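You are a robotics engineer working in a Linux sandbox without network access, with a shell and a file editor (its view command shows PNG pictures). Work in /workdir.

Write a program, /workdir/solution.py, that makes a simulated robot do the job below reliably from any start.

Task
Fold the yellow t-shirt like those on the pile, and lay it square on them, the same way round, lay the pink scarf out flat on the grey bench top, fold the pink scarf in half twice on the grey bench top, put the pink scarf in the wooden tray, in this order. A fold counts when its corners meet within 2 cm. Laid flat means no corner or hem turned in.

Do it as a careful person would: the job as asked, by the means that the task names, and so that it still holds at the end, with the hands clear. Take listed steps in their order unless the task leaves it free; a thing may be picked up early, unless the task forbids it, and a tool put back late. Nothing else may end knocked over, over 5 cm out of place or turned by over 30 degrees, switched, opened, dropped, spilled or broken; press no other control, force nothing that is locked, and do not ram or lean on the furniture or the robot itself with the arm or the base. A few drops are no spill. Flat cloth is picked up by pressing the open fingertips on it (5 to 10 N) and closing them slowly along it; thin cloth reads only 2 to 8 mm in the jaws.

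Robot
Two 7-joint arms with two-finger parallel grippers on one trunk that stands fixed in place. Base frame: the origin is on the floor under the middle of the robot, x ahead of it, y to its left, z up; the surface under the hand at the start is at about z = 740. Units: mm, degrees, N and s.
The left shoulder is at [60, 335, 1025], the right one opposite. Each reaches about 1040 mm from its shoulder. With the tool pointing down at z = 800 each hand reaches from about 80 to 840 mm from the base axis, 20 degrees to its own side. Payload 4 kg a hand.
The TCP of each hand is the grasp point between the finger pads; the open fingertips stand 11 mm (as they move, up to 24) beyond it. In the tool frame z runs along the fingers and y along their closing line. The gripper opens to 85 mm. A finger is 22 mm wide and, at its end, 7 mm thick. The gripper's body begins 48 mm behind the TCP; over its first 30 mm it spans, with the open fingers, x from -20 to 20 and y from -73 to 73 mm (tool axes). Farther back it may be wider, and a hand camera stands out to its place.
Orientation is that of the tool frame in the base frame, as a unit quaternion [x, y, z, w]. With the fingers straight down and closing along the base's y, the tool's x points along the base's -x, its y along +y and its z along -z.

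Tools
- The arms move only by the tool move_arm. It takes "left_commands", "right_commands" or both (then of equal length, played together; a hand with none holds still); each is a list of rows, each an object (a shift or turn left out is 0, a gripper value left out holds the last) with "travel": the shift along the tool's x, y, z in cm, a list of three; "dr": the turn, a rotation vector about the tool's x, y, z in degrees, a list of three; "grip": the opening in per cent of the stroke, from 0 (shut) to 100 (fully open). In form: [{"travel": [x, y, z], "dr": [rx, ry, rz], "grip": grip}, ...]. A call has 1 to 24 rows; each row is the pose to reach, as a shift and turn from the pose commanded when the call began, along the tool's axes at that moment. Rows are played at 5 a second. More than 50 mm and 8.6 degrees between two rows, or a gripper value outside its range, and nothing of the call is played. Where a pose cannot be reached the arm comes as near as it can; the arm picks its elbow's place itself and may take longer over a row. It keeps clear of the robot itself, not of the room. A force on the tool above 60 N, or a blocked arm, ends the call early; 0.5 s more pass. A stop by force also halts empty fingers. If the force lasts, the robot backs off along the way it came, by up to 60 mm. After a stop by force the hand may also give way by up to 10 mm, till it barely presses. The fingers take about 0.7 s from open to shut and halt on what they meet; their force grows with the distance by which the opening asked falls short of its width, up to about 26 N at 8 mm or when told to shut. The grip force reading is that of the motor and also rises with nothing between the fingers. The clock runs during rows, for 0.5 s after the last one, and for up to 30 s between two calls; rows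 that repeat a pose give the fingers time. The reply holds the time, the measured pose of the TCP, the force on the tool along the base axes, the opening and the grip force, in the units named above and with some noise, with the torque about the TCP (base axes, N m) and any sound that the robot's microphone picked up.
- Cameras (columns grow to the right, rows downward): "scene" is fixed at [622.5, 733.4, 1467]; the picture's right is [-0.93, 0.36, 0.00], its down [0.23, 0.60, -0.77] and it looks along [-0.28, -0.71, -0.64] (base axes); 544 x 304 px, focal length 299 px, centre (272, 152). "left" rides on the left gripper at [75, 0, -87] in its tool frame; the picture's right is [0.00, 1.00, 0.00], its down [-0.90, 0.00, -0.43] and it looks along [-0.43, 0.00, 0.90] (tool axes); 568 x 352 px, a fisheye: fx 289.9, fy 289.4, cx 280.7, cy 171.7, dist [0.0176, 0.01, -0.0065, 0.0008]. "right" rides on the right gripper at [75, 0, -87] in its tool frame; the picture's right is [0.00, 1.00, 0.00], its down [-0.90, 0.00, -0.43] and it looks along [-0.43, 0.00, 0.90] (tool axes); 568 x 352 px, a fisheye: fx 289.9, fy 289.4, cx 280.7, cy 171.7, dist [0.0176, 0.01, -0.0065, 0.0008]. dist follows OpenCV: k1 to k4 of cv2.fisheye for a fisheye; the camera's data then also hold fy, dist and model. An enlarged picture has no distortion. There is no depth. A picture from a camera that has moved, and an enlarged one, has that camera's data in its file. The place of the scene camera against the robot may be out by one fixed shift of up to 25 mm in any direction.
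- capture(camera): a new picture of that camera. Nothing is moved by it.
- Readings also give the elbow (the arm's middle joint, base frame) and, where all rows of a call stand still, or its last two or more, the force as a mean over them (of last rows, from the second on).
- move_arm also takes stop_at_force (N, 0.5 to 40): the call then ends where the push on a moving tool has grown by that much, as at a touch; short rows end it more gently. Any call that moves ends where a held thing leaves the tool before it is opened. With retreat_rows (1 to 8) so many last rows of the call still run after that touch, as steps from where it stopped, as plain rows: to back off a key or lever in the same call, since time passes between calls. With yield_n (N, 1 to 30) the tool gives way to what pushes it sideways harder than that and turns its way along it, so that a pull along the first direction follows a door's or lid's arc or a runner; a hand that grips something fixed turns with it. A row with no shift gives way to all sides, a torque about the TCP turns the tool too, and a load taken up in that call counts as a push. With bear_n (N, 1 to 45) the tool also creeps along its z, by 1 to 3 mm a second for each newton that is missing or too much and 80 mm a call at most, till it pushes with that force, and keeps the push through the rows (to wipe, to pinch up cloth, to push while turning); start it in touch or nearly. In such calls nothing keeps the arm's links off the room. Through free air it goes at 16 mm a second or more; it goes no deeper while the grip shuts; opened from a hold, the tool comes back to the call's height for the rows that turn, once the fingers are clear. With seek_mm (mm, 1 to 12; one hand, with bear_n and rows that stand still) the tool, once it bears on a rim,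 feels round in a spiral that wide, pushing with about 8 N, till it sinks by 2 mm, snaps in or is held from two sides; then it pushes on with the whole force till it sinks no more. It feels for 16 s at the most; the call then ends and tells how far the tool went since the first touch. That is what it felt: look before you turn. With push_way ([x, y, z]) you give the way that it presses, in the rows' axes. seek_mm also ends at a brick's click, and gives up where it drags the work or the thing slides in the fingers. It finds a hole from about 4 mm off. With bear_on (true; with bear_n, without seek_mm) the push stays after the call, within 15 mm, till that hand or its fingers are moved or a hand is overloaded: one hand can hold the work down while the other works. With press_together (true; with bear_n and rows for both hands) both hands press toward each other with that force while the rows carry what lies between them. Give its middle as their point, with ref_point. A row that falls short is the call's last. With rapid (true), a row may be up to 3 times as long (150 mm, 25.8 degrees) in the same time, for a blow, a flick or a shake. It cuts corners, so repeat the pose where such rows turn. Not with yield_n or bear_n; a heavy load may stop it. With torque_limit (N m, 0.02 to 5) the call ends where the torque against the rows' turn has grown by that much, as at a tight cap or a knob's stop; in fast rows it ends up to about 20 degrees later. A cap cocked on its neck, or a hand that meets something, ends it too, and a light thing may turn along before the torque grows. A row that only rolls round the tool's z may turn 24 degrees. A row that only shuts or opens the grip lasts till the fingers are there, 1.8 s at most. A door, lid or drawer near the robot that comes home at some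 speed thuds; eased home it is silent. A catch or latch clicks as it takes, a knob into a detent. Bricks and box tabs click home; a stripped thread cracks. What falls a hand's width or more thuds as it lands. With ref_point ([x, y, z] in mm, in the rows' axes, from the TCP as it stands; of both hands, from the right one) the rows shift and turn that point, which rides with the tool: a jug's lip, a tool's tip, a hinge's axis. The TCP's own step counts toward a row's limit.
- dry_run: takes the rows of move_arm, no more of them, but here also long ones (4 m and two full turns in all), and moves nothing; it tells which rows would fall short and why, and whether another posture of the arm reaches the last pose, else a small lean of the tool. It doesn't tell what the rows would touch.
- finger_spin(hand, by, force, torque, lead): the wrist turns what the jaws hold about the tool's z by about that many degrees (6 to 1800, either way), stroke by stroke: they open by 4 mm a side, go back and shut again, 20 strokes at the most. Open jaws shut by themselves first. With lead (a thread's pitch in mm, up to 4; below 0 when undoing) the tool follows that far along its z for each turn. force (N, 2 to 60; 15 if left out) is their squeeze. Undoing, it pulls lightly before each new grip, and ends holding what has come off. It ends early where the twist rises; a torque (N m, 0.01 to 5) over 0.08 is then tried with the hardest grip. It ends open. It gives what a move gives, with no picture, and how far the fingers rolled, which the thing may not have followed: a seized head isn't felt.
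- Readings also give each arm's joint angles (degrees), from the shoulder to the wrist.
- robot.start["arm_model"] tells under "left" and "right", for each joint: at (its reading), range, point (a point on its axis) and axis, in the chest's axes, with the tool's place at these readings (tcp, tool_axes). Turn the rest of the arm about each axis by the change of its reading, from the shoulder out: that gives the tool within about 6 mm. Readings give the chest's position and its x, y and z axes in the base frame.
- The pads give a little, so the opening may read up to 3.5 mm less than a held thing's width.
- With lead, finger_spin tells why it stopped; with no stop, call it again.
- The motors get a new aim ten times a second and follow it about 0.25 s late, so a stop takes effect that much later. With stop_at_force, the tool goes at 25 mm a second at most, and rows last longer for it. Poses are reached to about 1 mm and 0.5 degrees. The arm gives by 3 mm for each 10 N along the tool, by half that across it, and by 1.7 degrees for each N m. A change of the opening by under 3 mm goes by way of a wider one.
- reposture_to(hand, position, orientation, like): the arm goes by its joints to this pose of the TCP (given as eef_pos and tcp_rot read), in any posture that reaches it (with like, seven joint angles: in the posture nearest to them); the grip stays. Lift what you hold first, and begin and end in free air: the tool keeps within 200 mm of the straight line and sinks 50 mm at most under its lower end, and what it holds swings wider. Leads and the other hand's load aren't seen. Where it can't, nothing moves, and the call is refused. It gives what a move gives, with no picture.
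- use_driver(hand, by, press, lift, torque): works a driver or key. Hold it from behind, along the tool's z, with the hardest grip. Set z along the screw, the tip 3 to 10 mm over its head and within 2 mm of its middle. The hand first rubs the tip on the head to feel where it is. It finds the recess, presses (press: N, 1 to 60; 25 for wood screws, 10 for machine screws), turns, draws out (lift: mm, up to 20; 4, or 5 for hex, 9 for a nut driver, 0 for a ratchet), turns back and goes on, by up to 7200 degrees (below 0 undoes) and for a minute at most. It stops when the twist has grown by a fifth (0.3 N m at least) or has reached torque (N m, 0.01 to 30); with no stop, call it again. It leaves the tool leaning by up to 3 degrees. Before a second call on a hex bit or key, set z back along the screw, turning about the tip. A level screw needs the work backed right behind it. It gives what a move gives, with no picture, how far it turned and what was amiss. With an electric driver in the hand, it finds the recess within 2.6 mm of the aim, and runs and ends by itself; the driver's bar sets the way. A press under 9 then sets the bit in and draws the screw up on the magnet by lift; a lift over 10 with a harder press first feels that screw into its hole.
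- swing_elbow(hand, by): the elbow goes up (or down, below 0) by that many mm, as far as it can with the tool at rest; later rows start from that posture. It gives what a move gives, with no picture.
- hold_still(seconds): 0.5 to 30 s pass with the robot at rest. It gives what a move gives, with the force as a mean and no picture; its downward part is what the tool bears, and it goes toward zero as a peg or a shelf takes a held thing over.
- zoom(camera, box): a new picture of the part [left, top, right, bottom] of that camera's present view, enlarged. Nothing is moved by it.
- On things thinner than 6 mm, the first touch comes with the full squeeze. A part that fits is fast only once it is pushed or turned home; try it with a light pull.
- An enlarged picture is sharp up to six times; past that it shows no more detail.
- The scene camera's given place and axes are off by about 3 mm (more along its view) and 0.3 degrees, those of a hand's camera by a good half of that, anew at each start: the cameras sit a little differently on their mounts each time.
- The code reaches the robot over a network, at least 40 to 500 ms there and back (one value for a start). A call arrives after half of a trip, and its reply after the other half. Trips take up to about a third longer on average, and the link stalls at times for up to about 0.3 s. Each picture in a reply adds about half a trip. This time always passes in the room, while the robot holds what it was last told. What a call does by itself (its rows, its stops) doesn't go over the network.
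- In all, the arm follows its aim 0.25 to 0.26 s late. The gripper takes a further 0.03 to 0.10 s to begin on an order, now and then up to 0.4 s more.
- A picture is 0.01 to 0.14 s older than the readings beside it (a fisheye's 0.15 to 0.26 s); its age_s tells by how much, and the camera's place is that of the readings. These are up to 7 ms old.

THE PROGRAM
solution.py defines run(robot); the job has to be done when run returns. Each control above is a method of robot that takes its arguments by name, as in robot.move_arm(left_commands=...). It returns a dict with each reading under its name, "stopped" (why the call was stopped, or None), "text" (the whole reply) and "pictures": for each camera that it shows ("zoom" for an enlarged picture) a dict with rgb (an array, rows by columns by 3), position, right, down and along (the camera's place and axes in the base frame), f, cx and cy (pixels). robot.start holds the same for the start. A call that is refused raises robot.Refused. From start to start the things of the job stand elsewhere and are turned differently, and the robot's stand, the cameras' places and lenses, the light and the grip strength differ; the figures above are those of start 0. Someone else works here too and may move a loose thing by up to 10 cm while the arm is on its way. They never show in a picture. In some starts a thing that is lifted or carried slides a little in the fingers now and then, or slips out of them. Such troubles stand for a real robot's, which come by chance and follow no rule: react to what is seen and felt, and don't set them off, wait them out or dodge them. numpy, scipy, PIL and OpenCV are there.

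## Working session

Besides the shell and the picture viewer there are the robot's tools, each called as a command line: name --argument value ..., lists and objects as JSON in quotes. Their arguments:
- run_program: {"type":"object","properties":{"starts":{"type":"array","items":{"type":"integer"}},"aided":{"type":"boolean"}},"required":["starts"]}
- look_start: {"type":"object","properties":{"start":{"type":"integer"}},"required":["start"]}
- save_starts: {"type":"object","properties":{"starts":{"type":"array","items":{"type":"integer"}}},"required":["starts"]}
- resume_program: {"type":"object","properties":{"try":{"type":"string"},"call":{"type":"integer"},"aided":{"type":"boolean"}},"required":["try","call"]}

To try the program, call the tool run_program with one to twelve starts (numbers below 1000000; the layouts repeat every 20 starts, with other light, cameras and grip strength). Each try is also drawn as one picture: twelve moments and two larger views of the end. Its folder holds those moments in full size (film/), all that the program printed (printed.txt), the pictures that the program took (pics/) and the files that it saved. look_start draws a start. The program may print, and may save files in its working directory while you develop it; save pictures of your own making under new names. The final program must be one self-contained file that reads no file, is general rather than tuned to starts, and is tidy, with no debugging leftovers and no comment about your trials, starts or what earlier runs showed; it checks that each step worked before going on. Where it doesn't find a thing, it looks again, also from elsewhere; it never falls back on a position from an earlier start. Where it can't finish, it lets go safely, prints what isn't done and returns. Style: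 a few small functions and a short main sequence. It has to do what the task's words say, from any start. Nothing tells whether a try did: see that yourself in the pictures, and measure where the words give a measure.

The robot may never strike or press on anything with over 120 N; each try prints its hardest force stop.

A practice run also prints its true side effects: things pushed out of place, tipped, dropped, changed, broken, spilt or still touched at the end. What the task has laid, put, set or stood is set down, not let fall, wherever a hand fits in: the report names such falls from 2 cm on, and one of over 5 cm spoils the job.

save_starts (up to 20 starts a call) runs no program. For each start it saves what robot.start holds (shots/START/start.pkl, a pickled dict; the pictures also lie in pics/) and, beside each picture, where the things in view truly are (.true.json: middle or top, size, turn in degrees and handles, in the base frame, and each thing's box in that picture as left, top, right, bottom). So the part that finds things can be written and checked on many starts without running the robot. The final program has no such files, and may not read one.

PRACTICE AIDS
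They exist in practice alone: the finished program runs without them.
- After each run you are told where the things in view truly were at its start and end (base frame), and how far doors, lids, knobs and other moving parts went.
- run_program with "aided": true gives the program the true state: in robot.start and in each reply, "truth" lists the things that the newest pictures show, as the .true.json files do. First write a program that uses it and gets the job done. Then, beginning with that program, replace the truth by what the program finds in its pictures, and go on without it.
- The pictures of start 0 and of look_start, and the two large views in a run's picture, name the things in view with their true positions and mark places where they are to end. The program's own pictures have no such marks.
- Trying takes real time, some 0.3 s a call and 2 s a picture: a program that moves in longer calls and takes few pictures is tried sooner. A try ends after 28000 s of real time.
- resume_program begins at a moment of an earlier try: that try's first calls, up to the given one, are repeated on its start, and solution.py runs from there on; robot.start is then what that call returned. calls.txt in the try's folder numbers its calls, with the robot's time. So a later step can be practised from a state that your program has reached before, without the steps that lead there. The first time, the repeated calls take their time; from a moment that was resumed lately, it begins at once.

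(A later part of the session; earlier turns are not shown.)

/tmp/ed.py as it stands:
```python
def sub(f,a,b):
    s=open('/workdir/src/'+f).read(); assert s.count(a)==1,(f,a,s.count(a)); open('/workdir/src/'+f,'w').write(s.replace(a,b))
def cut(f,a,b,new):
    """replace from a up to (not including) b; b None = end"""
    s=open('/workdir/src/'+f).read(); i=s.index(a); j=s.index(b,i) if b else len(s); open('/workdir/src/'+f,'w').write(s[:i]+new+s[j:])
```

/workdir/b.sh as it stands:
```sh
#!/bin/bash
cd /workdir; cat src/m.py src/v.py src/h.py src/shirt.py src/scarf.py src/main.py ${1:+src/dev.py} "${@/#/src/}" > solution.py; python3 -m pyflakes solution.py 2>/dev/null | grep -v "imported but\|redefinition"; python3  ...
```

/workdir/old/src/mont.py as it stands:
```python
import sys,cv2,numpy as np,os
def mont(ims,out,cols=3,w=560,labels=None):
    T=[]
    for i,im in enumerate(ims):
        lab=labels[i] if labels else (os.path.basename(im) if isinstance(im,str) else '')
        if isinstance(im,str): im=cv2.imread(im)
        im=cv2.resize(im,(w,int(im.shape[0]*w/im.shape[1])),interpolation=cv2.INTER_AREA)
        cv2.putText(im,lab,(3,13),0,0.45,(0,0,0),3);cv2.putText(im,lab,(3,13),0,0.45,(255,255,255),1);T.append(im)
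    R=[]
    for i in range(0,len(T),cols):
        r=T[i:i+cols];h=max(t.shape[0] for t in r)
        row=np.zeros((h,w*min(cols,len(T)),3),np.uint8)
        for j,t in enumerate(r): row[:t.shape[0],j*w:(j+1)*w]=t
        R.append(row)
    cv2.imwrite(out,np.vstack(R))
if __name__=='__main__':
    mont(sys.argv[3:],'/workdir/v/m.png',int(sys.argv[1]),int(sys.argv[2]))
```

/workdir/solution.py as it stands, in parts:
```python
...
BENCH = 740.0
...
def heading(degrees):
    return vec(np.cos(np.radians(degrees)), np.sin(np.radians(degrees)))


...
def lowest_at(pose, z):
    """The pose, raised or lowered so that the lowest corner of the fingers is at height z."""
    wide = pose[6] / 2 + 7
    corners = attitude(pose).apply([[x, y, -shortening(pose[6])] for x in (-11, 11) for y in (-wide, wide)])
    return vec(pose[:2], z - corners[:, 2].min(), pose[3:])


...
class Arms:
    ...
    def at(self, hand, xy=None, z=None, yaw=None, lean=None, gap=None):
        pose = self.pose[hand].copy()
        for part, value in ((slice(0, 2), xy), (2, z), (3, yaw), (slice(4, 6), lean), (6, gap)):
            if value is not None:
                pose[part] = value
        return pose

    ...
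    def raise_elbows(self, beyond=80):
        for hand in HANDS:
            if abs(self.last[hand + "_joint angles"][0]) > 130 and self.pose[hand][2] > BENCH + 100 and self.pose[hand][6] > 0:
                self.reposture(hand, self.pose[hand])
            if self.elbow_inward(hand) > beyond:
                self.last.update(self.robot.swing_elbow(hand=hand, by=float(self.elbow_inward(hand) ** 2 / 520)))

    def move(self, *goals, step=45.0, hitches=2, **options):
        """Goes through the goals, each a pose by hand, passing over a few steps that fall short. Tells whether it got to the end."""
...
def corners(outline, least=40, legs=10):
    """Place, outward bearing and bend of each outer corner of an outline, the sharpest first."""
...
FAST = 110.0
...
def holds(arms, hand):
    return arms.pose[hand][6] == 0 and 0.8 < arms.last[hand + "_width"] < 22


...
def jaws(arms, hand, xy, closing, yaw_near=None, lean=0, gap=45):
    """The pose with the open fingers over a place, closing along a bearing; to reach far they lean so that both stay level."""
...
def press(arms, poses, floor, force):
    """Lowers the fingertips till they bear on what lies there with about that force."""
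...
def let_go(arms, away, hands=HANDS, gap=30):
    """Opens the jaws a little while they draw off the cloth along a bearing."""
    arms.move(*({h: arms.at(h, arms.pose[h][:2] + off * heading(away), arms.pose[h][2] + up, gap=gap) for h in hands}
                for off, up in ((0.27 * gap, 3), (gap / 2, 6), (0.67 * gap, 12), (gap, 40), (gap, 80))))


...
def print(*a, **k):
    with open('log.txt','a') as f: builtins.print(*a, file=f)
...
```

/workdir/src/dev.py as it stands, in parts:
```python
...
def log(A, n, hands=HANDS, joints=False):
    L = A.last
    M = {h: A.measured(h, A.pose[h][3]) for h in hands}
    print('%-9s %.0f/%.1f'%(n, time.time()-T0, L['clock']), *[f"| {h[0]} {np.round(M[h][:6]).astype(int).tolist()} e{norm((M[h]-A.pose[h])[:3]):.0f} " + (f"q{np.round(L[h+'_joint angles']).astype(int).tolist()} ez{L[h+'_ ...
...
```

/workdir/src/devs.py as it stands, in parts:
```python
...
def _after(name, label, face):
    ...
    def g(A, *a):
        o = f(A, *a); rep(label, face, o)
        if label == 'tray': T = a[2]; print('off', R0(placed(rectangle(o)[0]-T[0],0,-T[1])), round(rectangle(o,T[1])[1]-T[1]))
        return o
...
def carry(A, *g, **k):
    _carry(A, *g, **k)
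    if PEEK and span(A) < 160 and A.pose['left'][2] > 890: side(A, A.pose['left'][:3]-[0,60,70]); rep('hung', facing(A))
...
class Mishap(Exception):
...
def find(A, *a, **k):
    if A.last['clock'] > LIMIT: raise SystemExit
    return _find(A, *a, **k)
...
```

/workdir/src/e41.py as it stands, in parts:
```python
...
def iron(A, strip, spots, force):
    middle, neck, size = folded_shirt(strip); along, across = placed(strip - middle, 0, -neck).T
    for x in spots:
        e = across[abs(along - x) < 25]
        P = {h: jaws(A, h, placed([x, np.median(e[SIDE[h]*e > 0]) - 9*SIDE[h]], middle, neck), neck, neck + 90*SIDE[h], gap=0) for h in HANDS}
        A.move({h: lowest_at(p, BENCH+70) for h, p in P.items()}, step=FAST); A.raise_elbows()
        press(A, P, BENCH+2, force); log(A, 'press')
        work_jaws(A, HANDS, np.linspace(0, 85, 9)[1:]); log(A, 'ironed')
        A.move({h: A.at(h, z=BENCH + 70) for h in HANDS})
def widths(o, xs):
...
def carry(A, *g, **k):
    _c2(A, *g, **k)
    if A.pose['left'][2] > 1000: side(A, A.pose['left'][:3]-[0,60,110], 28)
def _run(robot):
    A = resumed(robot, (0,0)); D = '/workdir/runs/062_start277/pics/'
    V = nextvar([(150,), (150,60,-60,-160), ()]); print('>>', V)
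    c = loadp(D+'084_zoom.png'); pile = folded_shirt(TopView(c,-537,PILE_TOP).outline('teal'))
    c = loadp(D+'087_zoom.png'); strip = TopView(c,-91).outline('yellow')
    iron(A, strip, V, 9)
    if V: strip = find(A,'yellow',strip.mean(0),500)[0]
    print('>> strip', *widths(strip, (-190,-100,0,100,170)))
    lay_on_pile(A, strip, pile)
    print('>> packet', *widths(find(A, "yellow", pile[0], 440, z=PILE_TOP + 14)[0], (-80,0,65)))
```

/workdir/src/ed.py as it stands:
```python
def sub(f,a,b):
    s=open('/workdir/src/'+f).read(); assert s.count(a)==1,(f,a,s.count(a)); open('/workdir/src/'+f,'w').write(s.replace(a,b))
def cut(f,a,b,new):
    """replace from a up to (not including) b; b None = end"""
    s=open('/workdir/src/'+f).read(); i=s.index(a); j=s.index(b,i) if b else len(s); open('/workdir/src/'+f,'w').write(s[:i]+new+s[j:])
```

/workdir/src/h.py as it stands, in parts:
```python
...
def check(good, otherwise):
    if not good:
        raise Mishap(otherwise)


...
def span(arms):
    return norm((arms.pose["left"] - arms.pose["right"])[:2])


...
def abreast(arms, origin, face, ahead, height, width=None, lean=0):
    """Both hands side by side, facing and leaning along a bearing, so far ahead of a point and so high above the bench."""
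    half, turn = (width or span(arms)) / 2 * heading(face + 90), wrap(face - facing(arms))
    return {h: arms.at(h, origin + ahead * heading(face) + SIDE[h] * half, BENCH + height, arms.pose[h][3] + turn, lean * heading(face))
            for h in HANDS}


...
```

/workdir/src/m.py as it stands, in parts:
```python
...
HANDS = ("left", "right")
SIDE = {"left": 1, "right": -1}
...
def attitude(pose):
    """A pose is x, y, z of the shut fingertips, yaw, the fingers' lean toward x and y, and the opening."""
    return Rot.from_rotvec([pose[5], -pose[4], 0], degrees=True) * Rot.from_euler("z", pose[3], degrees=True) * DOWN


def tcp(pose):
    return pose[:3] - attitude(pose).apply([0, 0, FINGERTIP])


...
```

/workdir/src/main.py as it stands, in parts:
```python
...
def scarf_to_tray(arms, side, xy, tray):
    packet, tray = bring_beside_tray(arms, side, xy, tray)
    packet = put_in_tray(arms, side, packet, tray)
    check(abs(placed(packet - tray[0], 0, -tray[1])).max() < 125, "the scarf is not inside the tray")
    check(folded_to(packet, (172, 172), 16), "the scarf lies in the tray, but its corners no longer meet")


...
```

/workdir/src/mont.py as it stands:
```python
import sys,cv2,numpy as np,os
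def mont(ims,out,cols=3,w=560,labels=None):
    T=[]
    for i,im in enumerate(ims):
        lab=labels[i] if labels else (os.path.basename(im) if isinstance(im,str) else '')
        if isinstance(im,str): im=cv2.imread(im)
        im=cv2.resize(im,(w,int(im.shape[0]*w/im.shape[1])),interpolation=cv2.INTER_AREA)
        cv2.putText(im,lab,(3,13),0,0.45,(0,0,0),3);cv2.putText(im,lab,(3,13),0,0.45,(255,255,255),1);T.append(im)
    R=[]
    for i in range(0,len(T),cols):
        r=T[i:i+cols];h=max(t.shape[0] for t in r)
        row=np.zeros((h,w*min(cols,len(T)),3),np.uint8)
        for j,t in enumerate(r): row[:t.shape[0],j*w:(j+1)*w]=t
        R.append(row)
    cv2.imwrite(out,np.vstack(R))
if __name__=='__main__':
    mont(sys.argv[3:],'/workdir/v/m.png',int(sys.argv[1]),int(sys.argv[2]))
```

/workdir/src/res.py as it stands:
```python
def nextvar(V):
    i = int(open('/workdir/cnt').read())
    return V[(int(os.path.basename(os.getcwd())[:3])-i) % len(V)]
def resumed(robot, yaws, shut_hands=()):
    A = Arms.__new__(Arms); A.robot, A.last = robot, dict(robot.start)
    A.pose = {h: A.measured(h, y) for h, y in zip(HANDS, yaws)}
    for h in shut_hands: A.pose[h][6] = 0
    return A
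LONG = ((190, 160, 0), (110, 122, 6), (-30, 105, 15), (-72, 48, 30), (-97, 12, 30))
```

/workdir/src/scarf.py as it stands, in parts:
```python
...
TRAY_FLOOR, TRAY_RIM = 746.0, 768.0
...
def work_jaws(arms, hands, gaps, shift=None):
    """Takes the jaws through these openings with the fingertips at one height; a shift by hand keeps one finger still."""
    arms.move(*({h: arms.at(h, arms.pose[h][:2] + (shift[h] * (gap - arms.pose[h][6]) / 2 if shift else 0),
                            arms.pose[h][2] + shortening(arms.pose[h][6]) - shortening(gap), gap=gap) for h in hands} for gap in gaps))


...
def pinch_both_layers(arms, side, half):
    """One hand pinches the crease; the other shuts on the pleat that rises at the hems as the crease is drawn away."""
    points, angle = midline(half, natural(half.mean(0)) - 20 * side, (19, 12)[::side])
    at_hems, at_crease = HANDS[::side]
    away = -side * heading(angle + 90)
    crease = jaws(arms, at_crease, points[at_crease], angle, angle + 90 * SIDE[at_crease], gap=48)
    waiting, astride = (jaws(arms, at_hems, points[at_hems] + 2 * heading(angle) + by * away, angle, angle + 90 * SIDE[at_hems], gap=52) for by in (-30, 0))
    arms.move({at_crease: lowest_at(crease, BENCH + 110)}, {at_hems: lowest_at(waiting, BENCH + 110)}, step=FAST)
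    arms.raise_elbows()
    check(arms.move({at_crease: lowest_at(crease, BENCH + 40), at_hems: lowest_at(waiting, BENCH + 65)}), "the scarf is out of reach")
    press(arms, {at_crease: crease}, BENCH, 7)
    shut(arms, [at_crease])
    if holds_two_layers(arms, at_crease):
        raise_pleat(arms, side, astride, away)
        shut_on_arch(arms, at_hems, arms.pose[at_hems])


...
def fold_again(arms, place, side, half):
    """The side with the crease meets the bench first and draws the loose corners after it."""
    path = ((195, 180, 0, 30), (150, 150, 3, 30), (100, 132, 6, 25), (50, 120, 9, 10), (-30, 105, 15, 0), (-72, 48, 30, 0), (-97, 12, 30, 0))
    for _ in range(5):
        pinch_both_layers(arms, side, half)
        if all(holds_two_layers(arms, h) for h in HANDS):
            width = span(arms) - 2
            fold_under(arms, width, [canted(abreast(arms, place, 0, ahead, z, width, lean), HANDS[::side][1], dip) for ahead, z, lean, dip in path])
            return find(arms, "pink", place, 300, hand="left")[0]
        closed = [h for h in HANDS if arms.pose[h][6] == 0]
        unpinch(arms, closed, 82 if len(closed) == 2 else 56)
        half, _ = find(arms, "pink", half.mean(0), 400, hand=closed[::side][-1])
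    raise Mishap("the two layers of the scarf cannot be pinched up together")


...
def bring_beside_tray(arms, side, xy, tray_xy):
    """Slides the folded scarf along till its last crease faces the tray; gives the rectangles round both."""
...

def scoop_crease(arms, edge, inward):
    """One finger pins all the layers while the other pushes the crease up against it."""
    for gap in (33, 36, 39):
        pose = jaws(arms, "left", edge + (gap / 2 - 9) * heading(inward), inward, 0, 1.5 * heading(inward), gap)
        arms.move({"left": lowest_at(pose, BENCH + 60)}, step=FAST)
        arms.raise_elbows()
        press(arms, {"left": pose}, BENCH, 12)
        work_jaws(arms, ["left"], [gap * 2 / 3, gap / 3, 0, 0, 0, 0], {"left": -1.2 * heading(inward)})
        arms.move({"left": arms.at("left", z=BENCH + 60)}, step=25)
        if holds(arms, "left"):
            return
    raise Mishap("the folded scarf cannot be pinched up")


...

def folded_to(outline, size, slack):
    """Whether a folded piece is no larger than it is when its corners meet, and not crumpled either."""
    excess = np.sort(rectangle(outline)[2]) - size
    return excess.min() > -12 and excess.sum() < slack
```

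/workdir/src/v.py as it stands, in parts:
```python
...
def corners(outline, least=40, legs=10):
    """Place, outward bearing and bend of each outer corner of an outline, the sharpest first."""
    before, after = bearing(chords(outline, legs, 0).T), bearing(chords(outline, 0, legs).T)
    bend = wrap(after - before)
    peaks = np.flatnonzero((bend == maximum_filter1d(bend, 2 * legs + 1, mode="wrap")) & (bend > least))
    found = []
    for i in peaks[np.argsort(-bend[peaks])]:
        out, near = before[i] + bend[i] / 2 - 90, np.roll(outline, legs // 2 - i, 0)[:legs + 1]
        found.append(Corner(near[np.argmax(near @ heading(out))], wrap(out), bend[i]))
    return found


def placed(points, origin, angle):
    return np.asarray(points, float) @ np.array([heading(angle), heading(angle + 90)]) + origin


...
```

```bash
cd /workdir; cut -c1-200 runs/063*/log.txt; python3 src/mont.py 3 520 $(ls runs/063*/pics/*zoom.png | tail -3)
```

```text
Wed Dec 23 07:53:25 2026 variant 
>> (150,)
folded_shirt [370,-531] -10 [217,177]
folded_shirt [502,-85] -23 [446,169]
press     923/170.2 | l [665, -91, 744, 68, 3, -2] e6 F[-2, 2, 7] w0.0 el20 q-98 | r [611, -205, 745, -112, 0, 0] e8 F[-1, 0, 7] w0.0 el23 q-119
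ironed    950/174.0 | l [665, -90, 731, 67, 3, -2] e5 F[0, -1, 7] w86.0 el18 q-98 | r [610, -205, 731, -112, 0, 0] e8 F[0, -1, 6] w86.7 el23 q-118
   pic 7 zoom right
   truth yell {own_corners: [[311, 23, 742], [305, -5, 742], [603, -38, 742], [570, -190, 745]], neck: [671, -175, 742], lies_open: 0.46, top_z: 768.0}
   truth pink {own_corners: [[676, 250, 741], [706, 364, 741], [545, 371, 741], [535, 169, 741]], lies_open: 0.37, top_z: 798.0}
   truth wood {centre: [363, 240, 754], yaw: -90.0}
>> strip [432,176] [162, 165, 158, 163, 152]
folded_shirt [490,-81] -23 [432,176]
shut      1011/190.3 | l [498, -34, 748, -113, -10, -23] e3 F[0, 0, 2] w5.1 el-128 q80 | r [448, -138, 745, -113, 0, 0] e6 F[0, -1, 7] w7.6 el45 q-123
pinch     1027/192.3 | l [496, -35, 802, -113, -10, -23] e2 F[1, -1, 0] w5.1 el-126 q79 | r [446, -139, 804, -113, 0, 0] e5 F[1, 1, 0] w6.5 el46 q-127
carry     1050/196.1 | l [512, -502, 1031, -100, 12, -55] e2 F[0, 0, 0] w5.1 el-47 q48 | r [484, -617, 1030, -100, 0, 0] e5 F[1, 1, 0] w6.5 el56 q-54
   pic 16 capture scene
   truth yell {own_corners: [[501, -515, 849], [475, -577, 847], [508, -518, 870], [492, -583, 877]], neck: [522, -550, 825], lies_open: 0.1, top_z: 1053.0}
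   truth teal {centre: [369, -533, 771], yaw: -101.0}
   truth gree {centre: [379, -535, 750], yaw: -103.0}
   pic 17 zoom scene
   truth yell {own_corners: [[501, -522, 848], [471, -580, 848], [507, -522, 868], [487, -585, 878]], neck: [513, -553, 824], lies_open: 0.1, top_z: 1052.0}
carry     1083/199.9 | l [291, -463, 800, -100, -5, -25] e4 F[1, 0, 2] w4.7 el-40 q30 | r [264, -576, 795, -100, 0, 0] e4 F[2, 0, 2] w7.2 el55 q-26
let_go    1097/202.3 | l [262, -458, 878, -100, -4, -25] e4 F[0, 0, 1] w30.1 el-42 q26 | r [235, -571, 872, -100, 0, 0] e3 F[-1, -1, -1] w29.8 el38 q-34
   pic 21 zoom right
   truth yell {own_corners: [[459, -512, 796], [439, -581, 786], [441, -510, 797], [421, -578, 796]], neck: [477, -562, 783], lies_open: 0.26, top_z: 836.0}
>> packet [238,186] [159, 179, 184]
Wed Dec 23 07:56:57 2026
```

View /workdir/v/m.png

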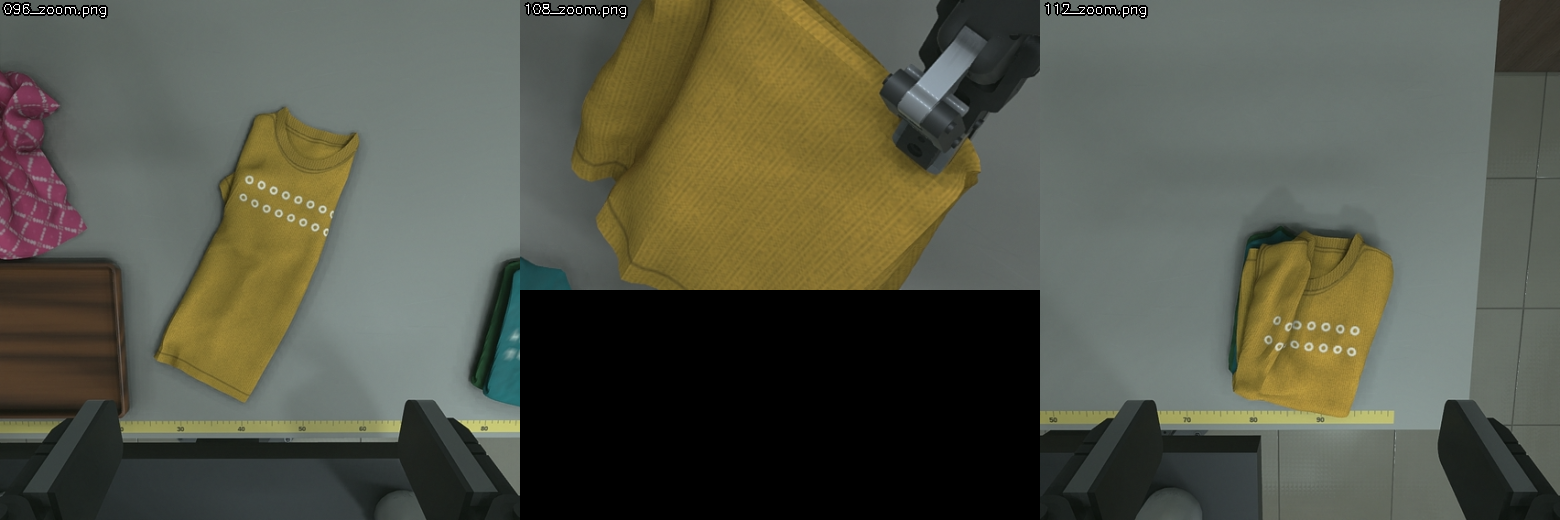

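```bash
cd /workdir && python3 - <<'E'
exec(open('src/ed.py').read())
sub('e41.py',"neck + 90*SIDE[h], gap=0)","neck + 90*SIDE[h], gap=34)")
sub('e41.py',"        work_jaws(A, HANDS, np.linspace(0, 85, 9)[1:]); log(A, 'ironed')\n","")
sub('e41.py',"[(150,), (150,60,-60,-160), ()]","[(165,), ()]")
sub('e41.py',"[0,60,110], 28)","[0,60,110], 45)")
E
echo 64 > cnt; ./b.sh devs.py res.py e41.py
```

```text
(no output)
```

resume_program --try "062_start277" --call 65 --aided true

```text
start 277: the program ran to its end; ended at 203 s after 20 calls; force stops 0; side effects: none; picture: runs/064_start277/film.png
truly, at the start (base frame, mm): yellow t-shirt middle [622.0, -576.0, 774.0], its own corners (two of the hem, then the upper outer ends) [[559.0, -574.0, 742.0], [615.0, -574.0, 741.0], [656.0, -672.0, 741.0], [568.0, -494.0, 741.0]], the middle of its top edge [706.0, -592.0, 745.0], 20% lying open; pink scarf middle [643.0, 284.0, 757.0], its own corners [[676.0, 250.0, 741.0], [706.0, 364.0, 741.0], [545.0, 371.0, 741.0], [535.0, 169.0, 741.0]], 37% lying open; grey bench top top [598.0, -160.0, 740.0], turned 90.0 degrees; wooden tray top [363.0, 240.0, 746.0], turned -90.0 degrees; wooden tray middle [363.0, 240.0, 754.0], turned -90.0 degrees; folded teal t-shirt middle [369.0, -533.0, 771.0], turned -101.0 degrees; folded green t-shirt middle [379.0, -535.0, 750.0], turned -103.0 degrees
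truly, at the end (base frame, mm): yellow t-shirt middle [368.0, -536.0, 796.0], its own corners (two of the hem, then the upper outer ends) [[456.0, -515.0, 788.0], [438.0, -604.0, 786.0], [432.0, -507.0, 798.0], [445.0, -564.0, 787.0]], the middle of its top edge [474.0, -569.0, 783.0], 28% lying open; pink scarf middle [643.0, 284.0, 757.0], its own corners [[676.0, 250.0, 741.0], [706.0, 364.0, 741.0], [545.0, 371.0, 741.0], [535.0, 169.0, 741.0]], 37% lying open; grey bench top top [598.0, -160.0, 740.0], turned 90.0 degrees; wooden tray top [363.0, 240.0, 746.0], turned -90.0 degrees; wooden tray middle [363.0, 240.0, 754.0], turned -90.0 degrees; folded teal t-shirt middle [369.0, -533.0, 771.0], turned -101.0 degrees
```

resume_program --try "062_start277" --call 65 --aided true

```text
start 277: the program ran to its end; ended at 190 s after 14 calls; force stops 0; side effects: none; picture: runs/065_start277/film.png
truly, at the start (base frame, mm): yellow t-shirt middle [622.0, -576.0, 774.0], its own corners (two of the hem, then the upper outer ends) [[559.0, -574.0, 742.0], [615.0, -574.0, 741.0], [656.0, -672.0, 741.0], [568.0, -494.0, 741.0]], the middle of its top edge [706.0, -592.0, 745.0], 20% lying open; pink scarf middle [643.0, 284.0, 757.0], its own corners [[676.0, 250.0, 741.0], [706.0, 364.0, 741.0], [545.0, 371.0, 741.0], [535.0, 169.0, 741.0]], 37% lying open; grey bench top top [598.0, -160.0, 740.0], turned 90.0 degrees; wooden tray top [363.0, 240.0, 746.0], turned -90.0 degrees; wooden tray middle [363.0, 240.0, 754.0], turned -90.0 degrees; folded teal t-shirt middle [369.0, -533.0, 771.0], turned -101.0 degrees; folded green t-shirt middle [379.0, -535.0, 750.0], turned -103.0 degrees
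truly, at the end (base frame, mm): yellow t-shirt middle [365.0, -532.0, 796.0], its own corners (two of the hem, then the upper outer ends) [[465.0, -522.0, 793.0], [444.0, -580.0, 789.0], [450.0, -528.0, 795.0], [405.0, -577.0, 807.0]], the middle of its top edge [471.0, -542.0, 789.0], 27% lying open; pink scarf middle [643.0, 284.0, 757.0], its own corners [[676.0, 250.0, 741.0], [706.0, 364.0, 741.0], [545.0, 371.0, 741.0], [535.0, 169.0, 741.0]], 37% lying open; grey bench top top [598.0, -160.0, 740.0], turned 90.0 degrees; wooden tray top [363.0, 240.0, 746.0], turned -90.0 degrees; wooden tray middle [363.0, 240.0, 754.0], turned -90.0 degrees; folded teal t-shirt middle [369.0, -533.0, 771.0], turned -101.0 degrees
```

```bash
cd /workdir; grep -h ">>\|truth yell" runs/06[45]*/log.txt | cut -c1-200; python3 src/mont.py 3 520 $(ls runs/06[45]*/pics/*zoom.png | awk -F/ '{n=substr($NF,1,3)+0; if(n>88) print}')
```

```text
>> (165,)
   truth yell {own_corners: [[314, 20, 742], [310, -7, 742], [628, -49, 741], [586, -197, 745]], neck: [690, -186, 742], lies_open: 0.47, top_z: 765.0}
>> strip [444,170] [159, 160, 155, 168, 152]
   truth yell {own_corners: [[488, -522, 832], [474, -599, 840], [501, -520, 871], [501, -567, 856]], neck: [519, -559, 831], lies_open: 0.1, top_z: 1050.0}
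   truth yell {own_corners: [[490, -524, 831], [474, -600, 840], [503, -521, 871], [498, -567, 855]], neck: [515, -561, 830], lies_open: 0.11, top_z: 1050.0}
   truth yell {own_corners: [[456, -515, 788], [438, -604, 786], [432, -507, 798], [445, -564, 787]], neck: [474, -569, 783], lies_open: 0.28, top_z: 825.0}
>> packet [236,210] [159, 188, 209]
>> ()
>> strip [446,169] [158, 160, 155, 167, 148]
   truth yell {own_corners: [[497, -532, 835], [478, -585, 836], [504, -539, 857], [515, -594, 899]], neck: [514, -545, 840], lies_open: 0.1, top_z: 1051.0}
   truth yell {own_corners: [[497, -533, 835], [475, -585, 836], [504, -540, 857], [515, -594, 899]], neck: [514, -545, 839], lies_open: 0.1, top_z: 1050.0}
   truth yell {own_corners: [[465, -522, 793], [444, -580, 789], [450, -528, 795], [405, -577, 807]], neck: [471, -542, 789], lies_open: 0.27, top_z: 825.0}
>> packet [229,200] [157, 187, 198]
```

View /workdir/v/m.png

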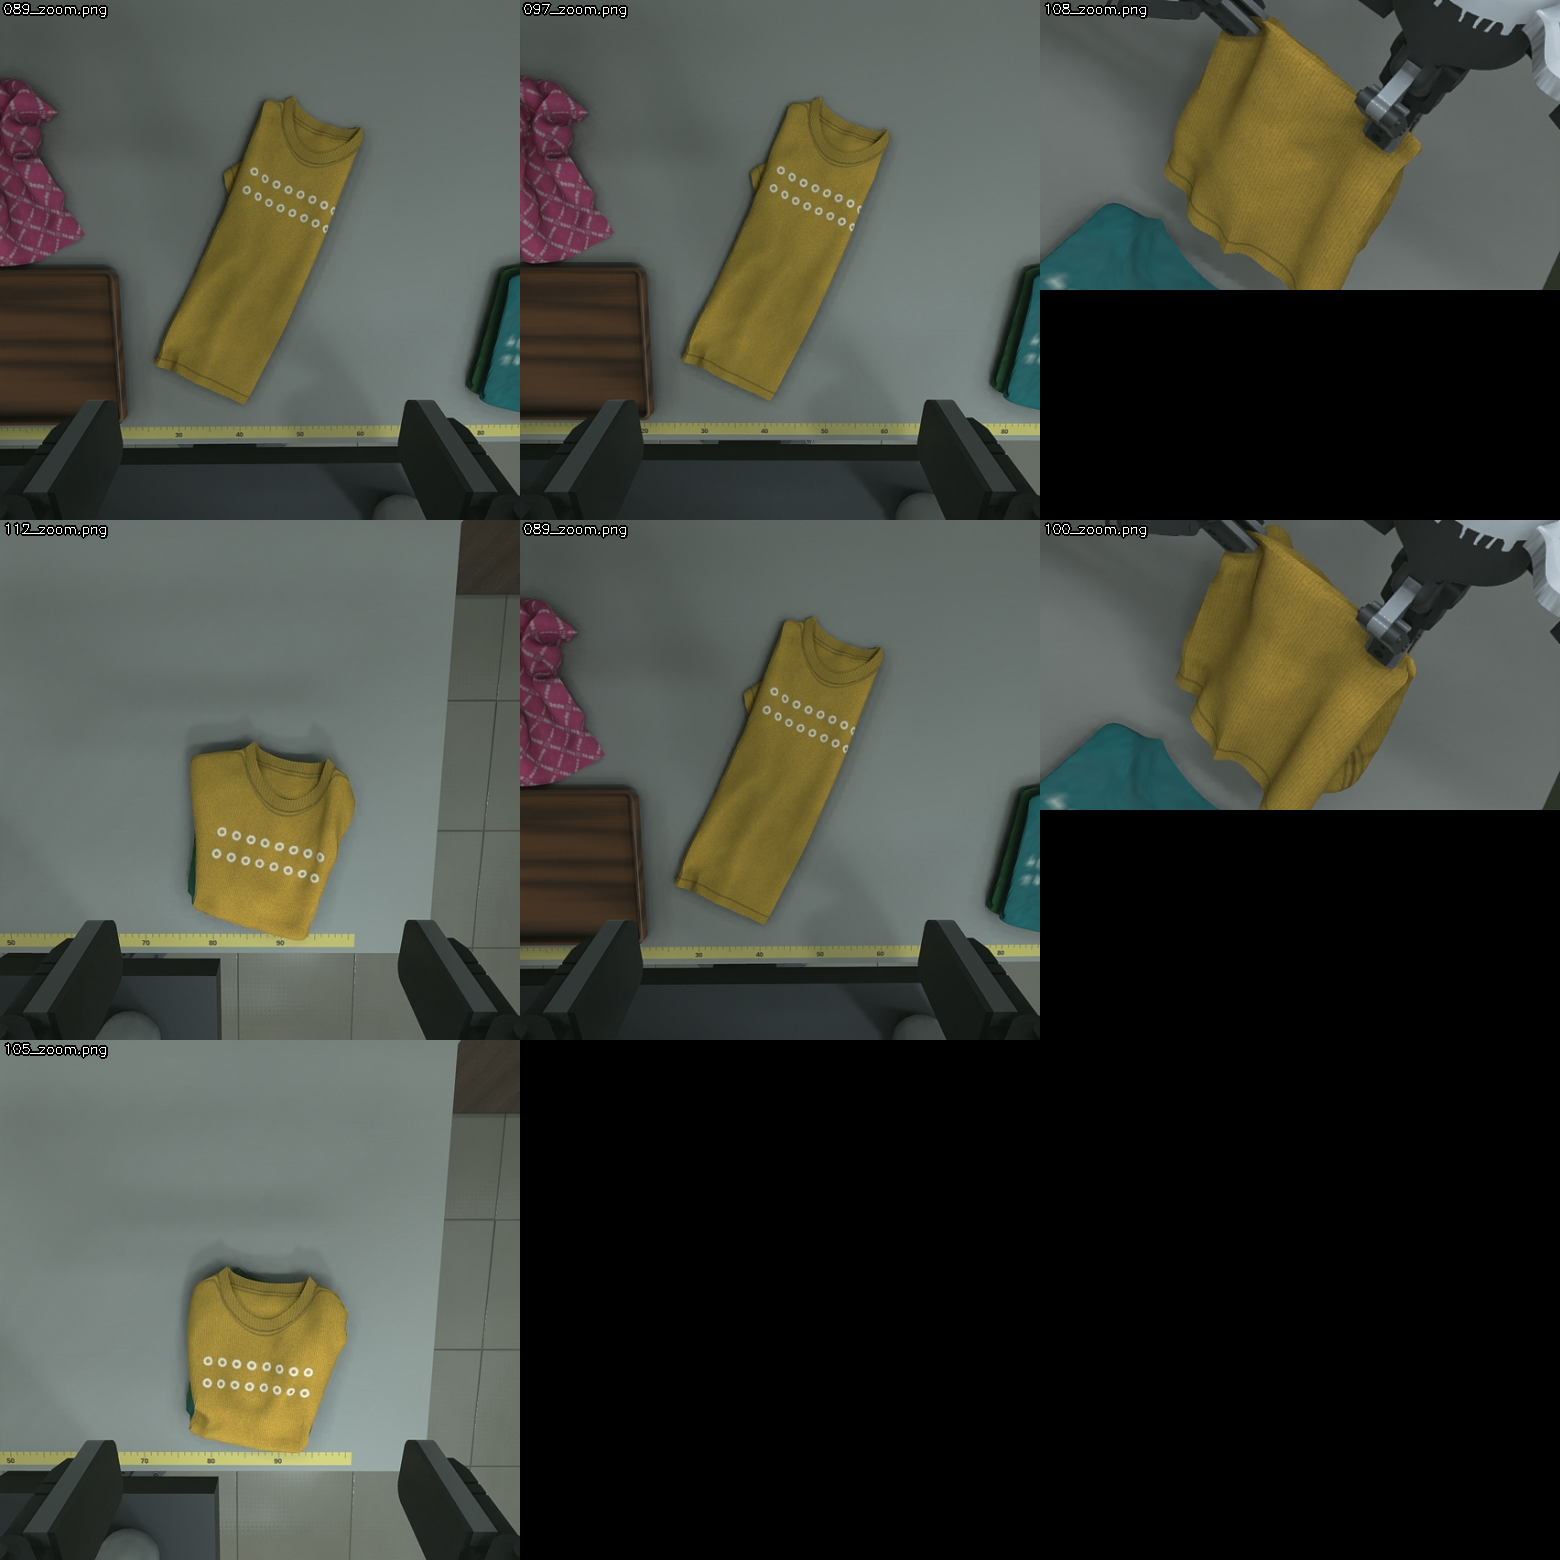

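```bash
cd /workdir && python3 - <<'E'
exec(open('src/ed.py').read())
sub('v.py','& (bend > least))','& (bend >= min(least, bend.max())))')
s=open('src/scarf.py').read()
a=s.index('def scoop_crease'); b=s.index('def folded_to')
s=s[:a]+'''def scoop_crease(arms, edge, inward, gap):
    """One finger pins all the layers while the other pushes the crease up against it."""
    pose = jaws(arms, "left", edge + (gap / 2 - 9) * heading(inward), inward, 0, 1.5 * heading(inward), gap)
    arms.move({"left": lowest_at(pose, BENCH + 60)}, step=FAST)
    arms.raise_elbows()
    press(arms, {"left": pose}, BENCH, 12)
    work_jaws(arms, ["left"], [gap * 2 / 3, gap / 3, 0, 0, 0, 0], {"left": -1.2 * heading(inward)})
    arms.move({"left": arms.at("left", z=BENCH + 60)}, step=25)


def take_beside_tray(arms, side, xy, tray_xy):
    """Takes the folded scarf by its last crease; gives the rectangle round the tray and the turn that sets the scarf square to it."""
    for gap in (33, 36, 39):
        (xy, face, size), tray = bring_beside_tray(arms, side, xy, tray_xy)
        scoop_crease(arms, placed([-size[0] / 2, -38 * side], xy, face), face, gap)
        if holds(arms, "left"):
            return tray, tray[1] - face
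    raise Mishap("the folded scarf cannot be pinched up")


def put_in_tray(arms, side, tray, turn):
    """Lifts the crease over the rim and lays the scarf down with the loose corners trailing."""
    yaw = arms.pose["left"][3] + turn
    path = ((138, 79), (62, 74), (2, 49), (-48, 26), (-68, 11))
    carry(arms, *({"left": arms.at("left", placed([ahead, -32 * side], *tray[:2]), TRAY_FLOOR + z, yaw, 0)} for ahead, z in path), step=25)
    let_go(arms, tray[1] + 180, ["left"], 20)
    return find(arms, "pink", tray[0], 300, hand="left", z=TRAY_FLOOR + 4)[0]


'''+s[b:]
open('src/scarf.py','w').write(s)
sub('main.py','''    packet, tray = bring_beside_tray(arms, side, xy, tray)
    packet = put_in_tray(arms, side, packet, tray)
''','''    tray, turn = take_beside_tray(arms, side, xy, tray)
    packet = put_in_tray(arms, side, tray, turn)
''')
sub('devs.py','T = a[2]','T = a[1]')
E
./b.sh; awk 'length>146 {print NR": "$0}' solution.py
```

```text
127:                 if all(np.degrees((attitude(a).inv() * attitude(b)).magnitude()) <= turn for h in path for a, b in zip(path[h][-1:] + legs[h], legs[h])):
144:             self.last.update(self.robot.reposture_to(hand=hand, position=tcp(pose).tolist(), orientation=attitude(pose).as_quat().tolist(), like=like.tolist()))
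387:         check(arms.move({h: lowest_at(empty[h], floor + 45) if h in empty else arms.at(h, z=floor + 12) for h in poses}), "the cloth is out of reach")
486:     path = ((-160, height), (-160, height - 60), (90, 115), (235, 45), (260, 6)) if way > 0 else ((280, height), (260, height - 60), (0, 120), (-195, 40), (-220, 5))
554:     pinch(arms, {"left": jaws(arms, "left", left, neck, neck - 90, 25 * heading(neck - 90)), "right": jaws(arms, "right", right, neck, neck - 90)}, middle, BENCH + 2)
701:     waiting, astride = (jaws(arms, at_hems, points[at_hems] + 2 * heading(angle) + by * away, angle, angle + 90 * SIDE[at_hems], gap=52) for by in (-30, 0))
715:     path = ((0, 55, 52), (0, 10, 52), (0, 4, 52), (0, 4, 52), (0, 4, 43), (0, 4, 34), (0, 4, 34), (0, 4, 34), (0, 10, 34), (15, 10, 30), (30, 10, 26))
732:             fold_under(arms, width, [canted(abreast(arms, place, 0, ahead, z, width, lean), HANDS[::side][1], dip) for ahead, z, lean, dip in path])
828:     check(norm(middle - pile[0]) < 35 and abs(neck - pile[1]) < 15 and abs(size - pile[2]).max() < 55, "the t-shirt does not lie square on the pile")
```

```bash
cd /workdir && python3 - <<'E'
exec(open('src/ed.py').read())
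sub('m.py','''                if all(np.degrees((attitude(a).inv() * attitude(b)).magnitude()) <= turn for h in path for a, b in zip(path[h][-1:] + legs[h], legs[h])):
''','''                pairs = (pair for h in path for pair in zip(path[h][-1:] + legs[h], legs[h]))
                if all(np.degrees((attitude(a).inv() * attitude(b)).magnitude()) <= turn for a, b in pairs):
''')
sub('m.py','''position=tcp(pose).tolist(), orientation=attitude''','''position=tcp(pose).tolist(),
                                                     orientation=attitude''')
sub('h.py','''        check(arms.move({h: lowest_at(empty[h], floor + 45) if h in empty else arms.at(h, z=floor + 12) for h in poses}), "the cloth is out of reach")
''','''        down = {h: lowest_at(empty[h], floor + 45) if h in empty else arms.at(h, z=floor + 12) for h in poses}
        check(arms.move(down), "the cloth is out of reach")
''')
sub('shirt.py','''    path = ((-160, height), (-160, height - 60), (90, 115), (235, 45), (260, 6)) if way > 0 else ((280, height), (260, height - 60), (0, 120), (-195, 40), (-220, 5))
    carry(arms, *(abreast(arms, place, 0, ahead, z, width) for ahead, z in path))
''','''    away = ((-160, height), (-160, height - 60), (90, 115), (235, 45), (260, 6))
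    toward = ((280, height), (260, height - 60), (0, 120), (-195, 40), (-220, 5))
    carry(arms, *(abreast(arms, place, 0, ahead, z, width) for ahead, z in (away if way > 0 else toward)))
''')
sub('shirt.py','''25 * heading(neck - 90)), "right": jaws(''','''25 * heading(neck - 90)),
                 "right": jaws(''')
sub('scarf.py','''    waiting, astride = (jaws(arms, at_hems, points[at_hems] + 2 * heading(angle) + by * away, angle,''','''    waiting, astride = (jaws(arms, at_hems, hems + by * away, angle,''')
sub('scarf.py','''    away = -side * heading(angle + 90)
''','''    hems, away = points[at_hems] + 2 * heading(angle), -side * heading(angle + 90)
''')
sub('scarf.py','''(0, 4, 43), (0, 4, 34), (0, 4, 34), (0, 4, 34), (0, 10''','''(0, 4, 43), (0, 4, 34), (0, 4, 34), (0, 4, 34),
            (0, 10''')
sub('scarf.py','''            width = span(arms) - 2
''','''            width, at_crease = span(arms) - 2, HANDS[::side][1]
''')
sub('scarf.py','lean), HANDS[::side][1], dip)','lean), at_crease, dip)')
sub('main.py','''.max() < 55, "the t-shirt''','''.max() < 55,
          "the t-shirt''')
E
./b.sh; diff old/solution_062.py solution.py; python3 -c "
import solution, ast, builtins
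t=ast.parse(open('solution.py').read())
used={n.id for n in ast.walk(t) if isinstance(n,ast.Name) and isinstance(n.ctx,ast.Load)}|{n.attr for n in ast.walk(t) if isinstance(n,ast.Attribute)}
print('unused',[k for k in vars(solution) if k not in used and not k.startswith('__')])
st={n.id for n in ast.walk(t) if isinstance(n,ast.Name) and isinstance(n.ctx,ast.Store)}|{n.arg for n in ast.walk(t) if isinstance(n,ast.arg)}
print('undefined',[n.id for n in ast.walk(t) if isinstance(n,ast.Name) and n.id not in st and n.id not in vars(solution) and not hasattr(builtins,n.id)])
"; cp solution.py old/solution_066.py
```

```text
127c127,128
<                 if all(np.degrees((attitude(a).inv() * attitude(b)).magnitude()) <= turn for h in path for a, b in zip(path[h][-1:] + legs[h], legs[h])):
---
>                 pairs = (pair for h in path for pair in zip(path[h][-1:] + legs[h], legs[h]))
>                 if all(np.degrees((attitude(a).inv() * attitude(b)).magnitude()) <= turn for a, b in pairs):
144c145,146
<             self.last.update(self.robot.reposture_to(hand=hand, position=tcp(pose).tolist(), orientation=attitude(pose).as_quat().tolist(), like=like.tolist()))
---
>             self.last.update(self.robot.reposture_to(hand=hand, position=tcp(pose).tolist(),
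>                                                      orientation=attitude(pose).as_quat().tolist(), like=like.tolist()))
266c268
<     peaks = np.flatnonzero((bend == maximum_filter1d(bend, 2 * legs + 1, mode="wrap")) & (bend > least))
---
>     peaks = np.flatnonzero((bend == maximum_filter1d(bend, 2 * legs + 1, mode="wrap")) & (bend >= min(least, bend.max())))
387c389,390
<         check(arms.move({h: lowest_at(empty[h], floor + 45) if h in empty else arms.at(h, z=floor + 12) for h in poses}), "the cloth is out of reach")
---
>         down = {h: lowest_at(empty[h], floor + 45) if h in empty else arms.at(h, z=floor + 12) for h in poses}
>         check(arms.move(down), "the cloth is out of reach")
486,487c489,491
<     path = ((-160, height), (-160, height - 60), (90, 115), (235, 45), (260, 6)) if way > 0 else ((280, height), (260, height - 60), (0, 120), (-195, 40), (-220, 5))
<     carry(arms, *(abreast(arms, place, 0, ahead, z, width) for ahead, z in path))
---
>     away = ((-160, height), (-160, height - 60), (90, 115), (235, 45), (260, 6))
>     toward = ((280, height), (260, height - 60), (0, 120), (-195, 40), (-220, 5))
>     carry(arms, *(abreast(arms, place, 0, ahead, z, width) for ahead, z in (away if way > 0 else toward)))
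554c558,559
<     pinch(arms, {"left": jaws(arms, "left", left, neck, neck - 90, 25 * heading(neck - 90)), "right": jaws(arms, "right", right, neck, neck - 90)}, middle, BENCH + 2)
---
>     pinch(arms, {"left": jaws(arms, "left", left, neck, neck - 90, 25 * heading(neck - 90)),
>                  "right": jaws(arms, "right", right, neck, neck - 90)}, middle, BENCH + 2)
699c704
<     away = -side * heading(angle + 90)
---
>     hems, away = points[at_hems] + 2 * heading(angle), -side * heading(angle + 90)
701c706
<     waiting, astride = (jaws(arms, at_hems, points[at_hems] + 2 * heading(angle) + by * away, angle, angle + 90 * SIDE[at_hems], gap=52) for by in (-30, 0))
---
>     waiting, astride = (jaws(arms, at_hems, hems + by * away, angle, angle + 90 * SIDE[at_hems], gap=52) for by in (-30, 0))
715c720,721
<     path = ((0, 55, 52), (0, 10, 52), (0, 4, 52), (0, 4, 52), (0, 4, 43), (0, 4, 34), (0, 4, 34), (0, 4, 34), (0, 10, 34), (15, 10, 30), (30, 10, 26))
---
>     path = ((0, 55, 52), (0, 10, 52), (0, 4, 52), (0, 4, 52), (0, 4, 43), (0, 4, 34), (0, 4, 34), (0, 4, 34),
>             (0, 10, 34), (15, 10, 30), (30, 10, 26))
731,732c737,738
<             width = span(arms) - 2
<             fold_under(arms, width, [canted(abreast(arms, place, 0, ahead, z, width, lean), HANDS[::side][1], dip) for ahead, z, lean, dip in path])
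---
>             width, at_crease = span(arms) - 2, HANDS[::side][1]
>             fold_under(arms, width, [canted(abreast(arms, place, 0, ahead, z, width, lean), at_crease, dip) for ahead, z, lean, dip in path])
776c782
< def scoop_crease(arms, edge, inward):
---
> def scoop_crease(arms, edge, inward, gap):
777a784,793
>     pose = jaws(arms, "left", edge + (gap / 2 - 9) * heading(inward), inward, 0, 1.5 * heading(inward), gap)
>     arms.move({"left": lowest_at(pose, BENCH + 60)}, step=FAST)
>     arms.raise_elbows()
>     press(arms, {"left": pose}, BENCH, 12)
>     work_jaws(arms, ["left"], [gap * 2 / 3, gap / 3, 0, 0, 0, 0], {"left": -1.2 * heading(inward)})
>     arms.move({"left": arms.at("left", z=BENCH + 60)}, step=25)
> 
> 
> def take_beside_tray(arms, side, xy, tray_xy):
>     """Takes the folded scarf by its last crease; gives the rectangle round the tray and the turn that sets the scarf square to it."""
779,784c795,796
<         pose = jaws(arms, "left", edge + (gap / 2 - 9) * heading(inward), inward, 0, 1.5 * heading(inward), gap)
<         arms.move({"left": lowest_at(pose, BENCH + 60)}, step=FAST)
<         arms.raise_elbows()
<         press(arms, {"left": pose}, BENCH, 12)
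<         work_jaws(arms, ["left"], [gap * 2 / 3, gap / 3, 0, 0, 0, 0], {"left": -1.2 * heading(inward)})
<         arms.move({"left": arms.at("left", z=BENCH + 60)}, step=25)
---
>         (xy, face, size), tray = bring_beside_tray(arms, side, xy, tray_xy)
>         scoop_crease(arms, placed([-size[0] / 2, -38 * side], xy, face), face, gap)
786c798
<             return
---
>             return tray, tray[1] - face
790,794c802,804
< def put_in_tray(arms, side, packet, tray):
<     """Takes the last crease, lifts it over the rim and lays the scarf down with the loose corners trailing."""
<     middle, face, size = packet
<     scoop_crease(arms, placed([-size[0] / 2, -38 * side], middle, face), face)
<     yaw = arms.pose["left"][3] + tray[1] - face
---
> def put_in_tray(arms, side, tray, turn):
>     """Lifts the crease over the rim and lays the scarf down with the loose corners trailing."""
>     yaw = arms.pose["left"][3] + turn
824c834,835
<     check(norm(middle - pile[0]) < 35 and abs(neck - pile[1]) < 15 and abs(size - pile[2]).max() < 55, "the t-shirt does not lie square on the pile")
---
>     check(norm(middle - pile[0]) < 35 and abs(neck - pile[1]) < 15 and abs(size - pile[2]).max() < 55,
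>           "the t-shirt does not lie square on the pile")
843,844c854,855
<     packet, tray = bring_beside_tray(arms, side, xy, tray)
<     packet = put_in_tray(arms, side, packet, tray)
---
>     tray, turn = take_beside_tray(arms, side, xy, tray)
>     packet = put_in_tray(arms, side, tray, turn)
unused []
undefined ['trouble']
```

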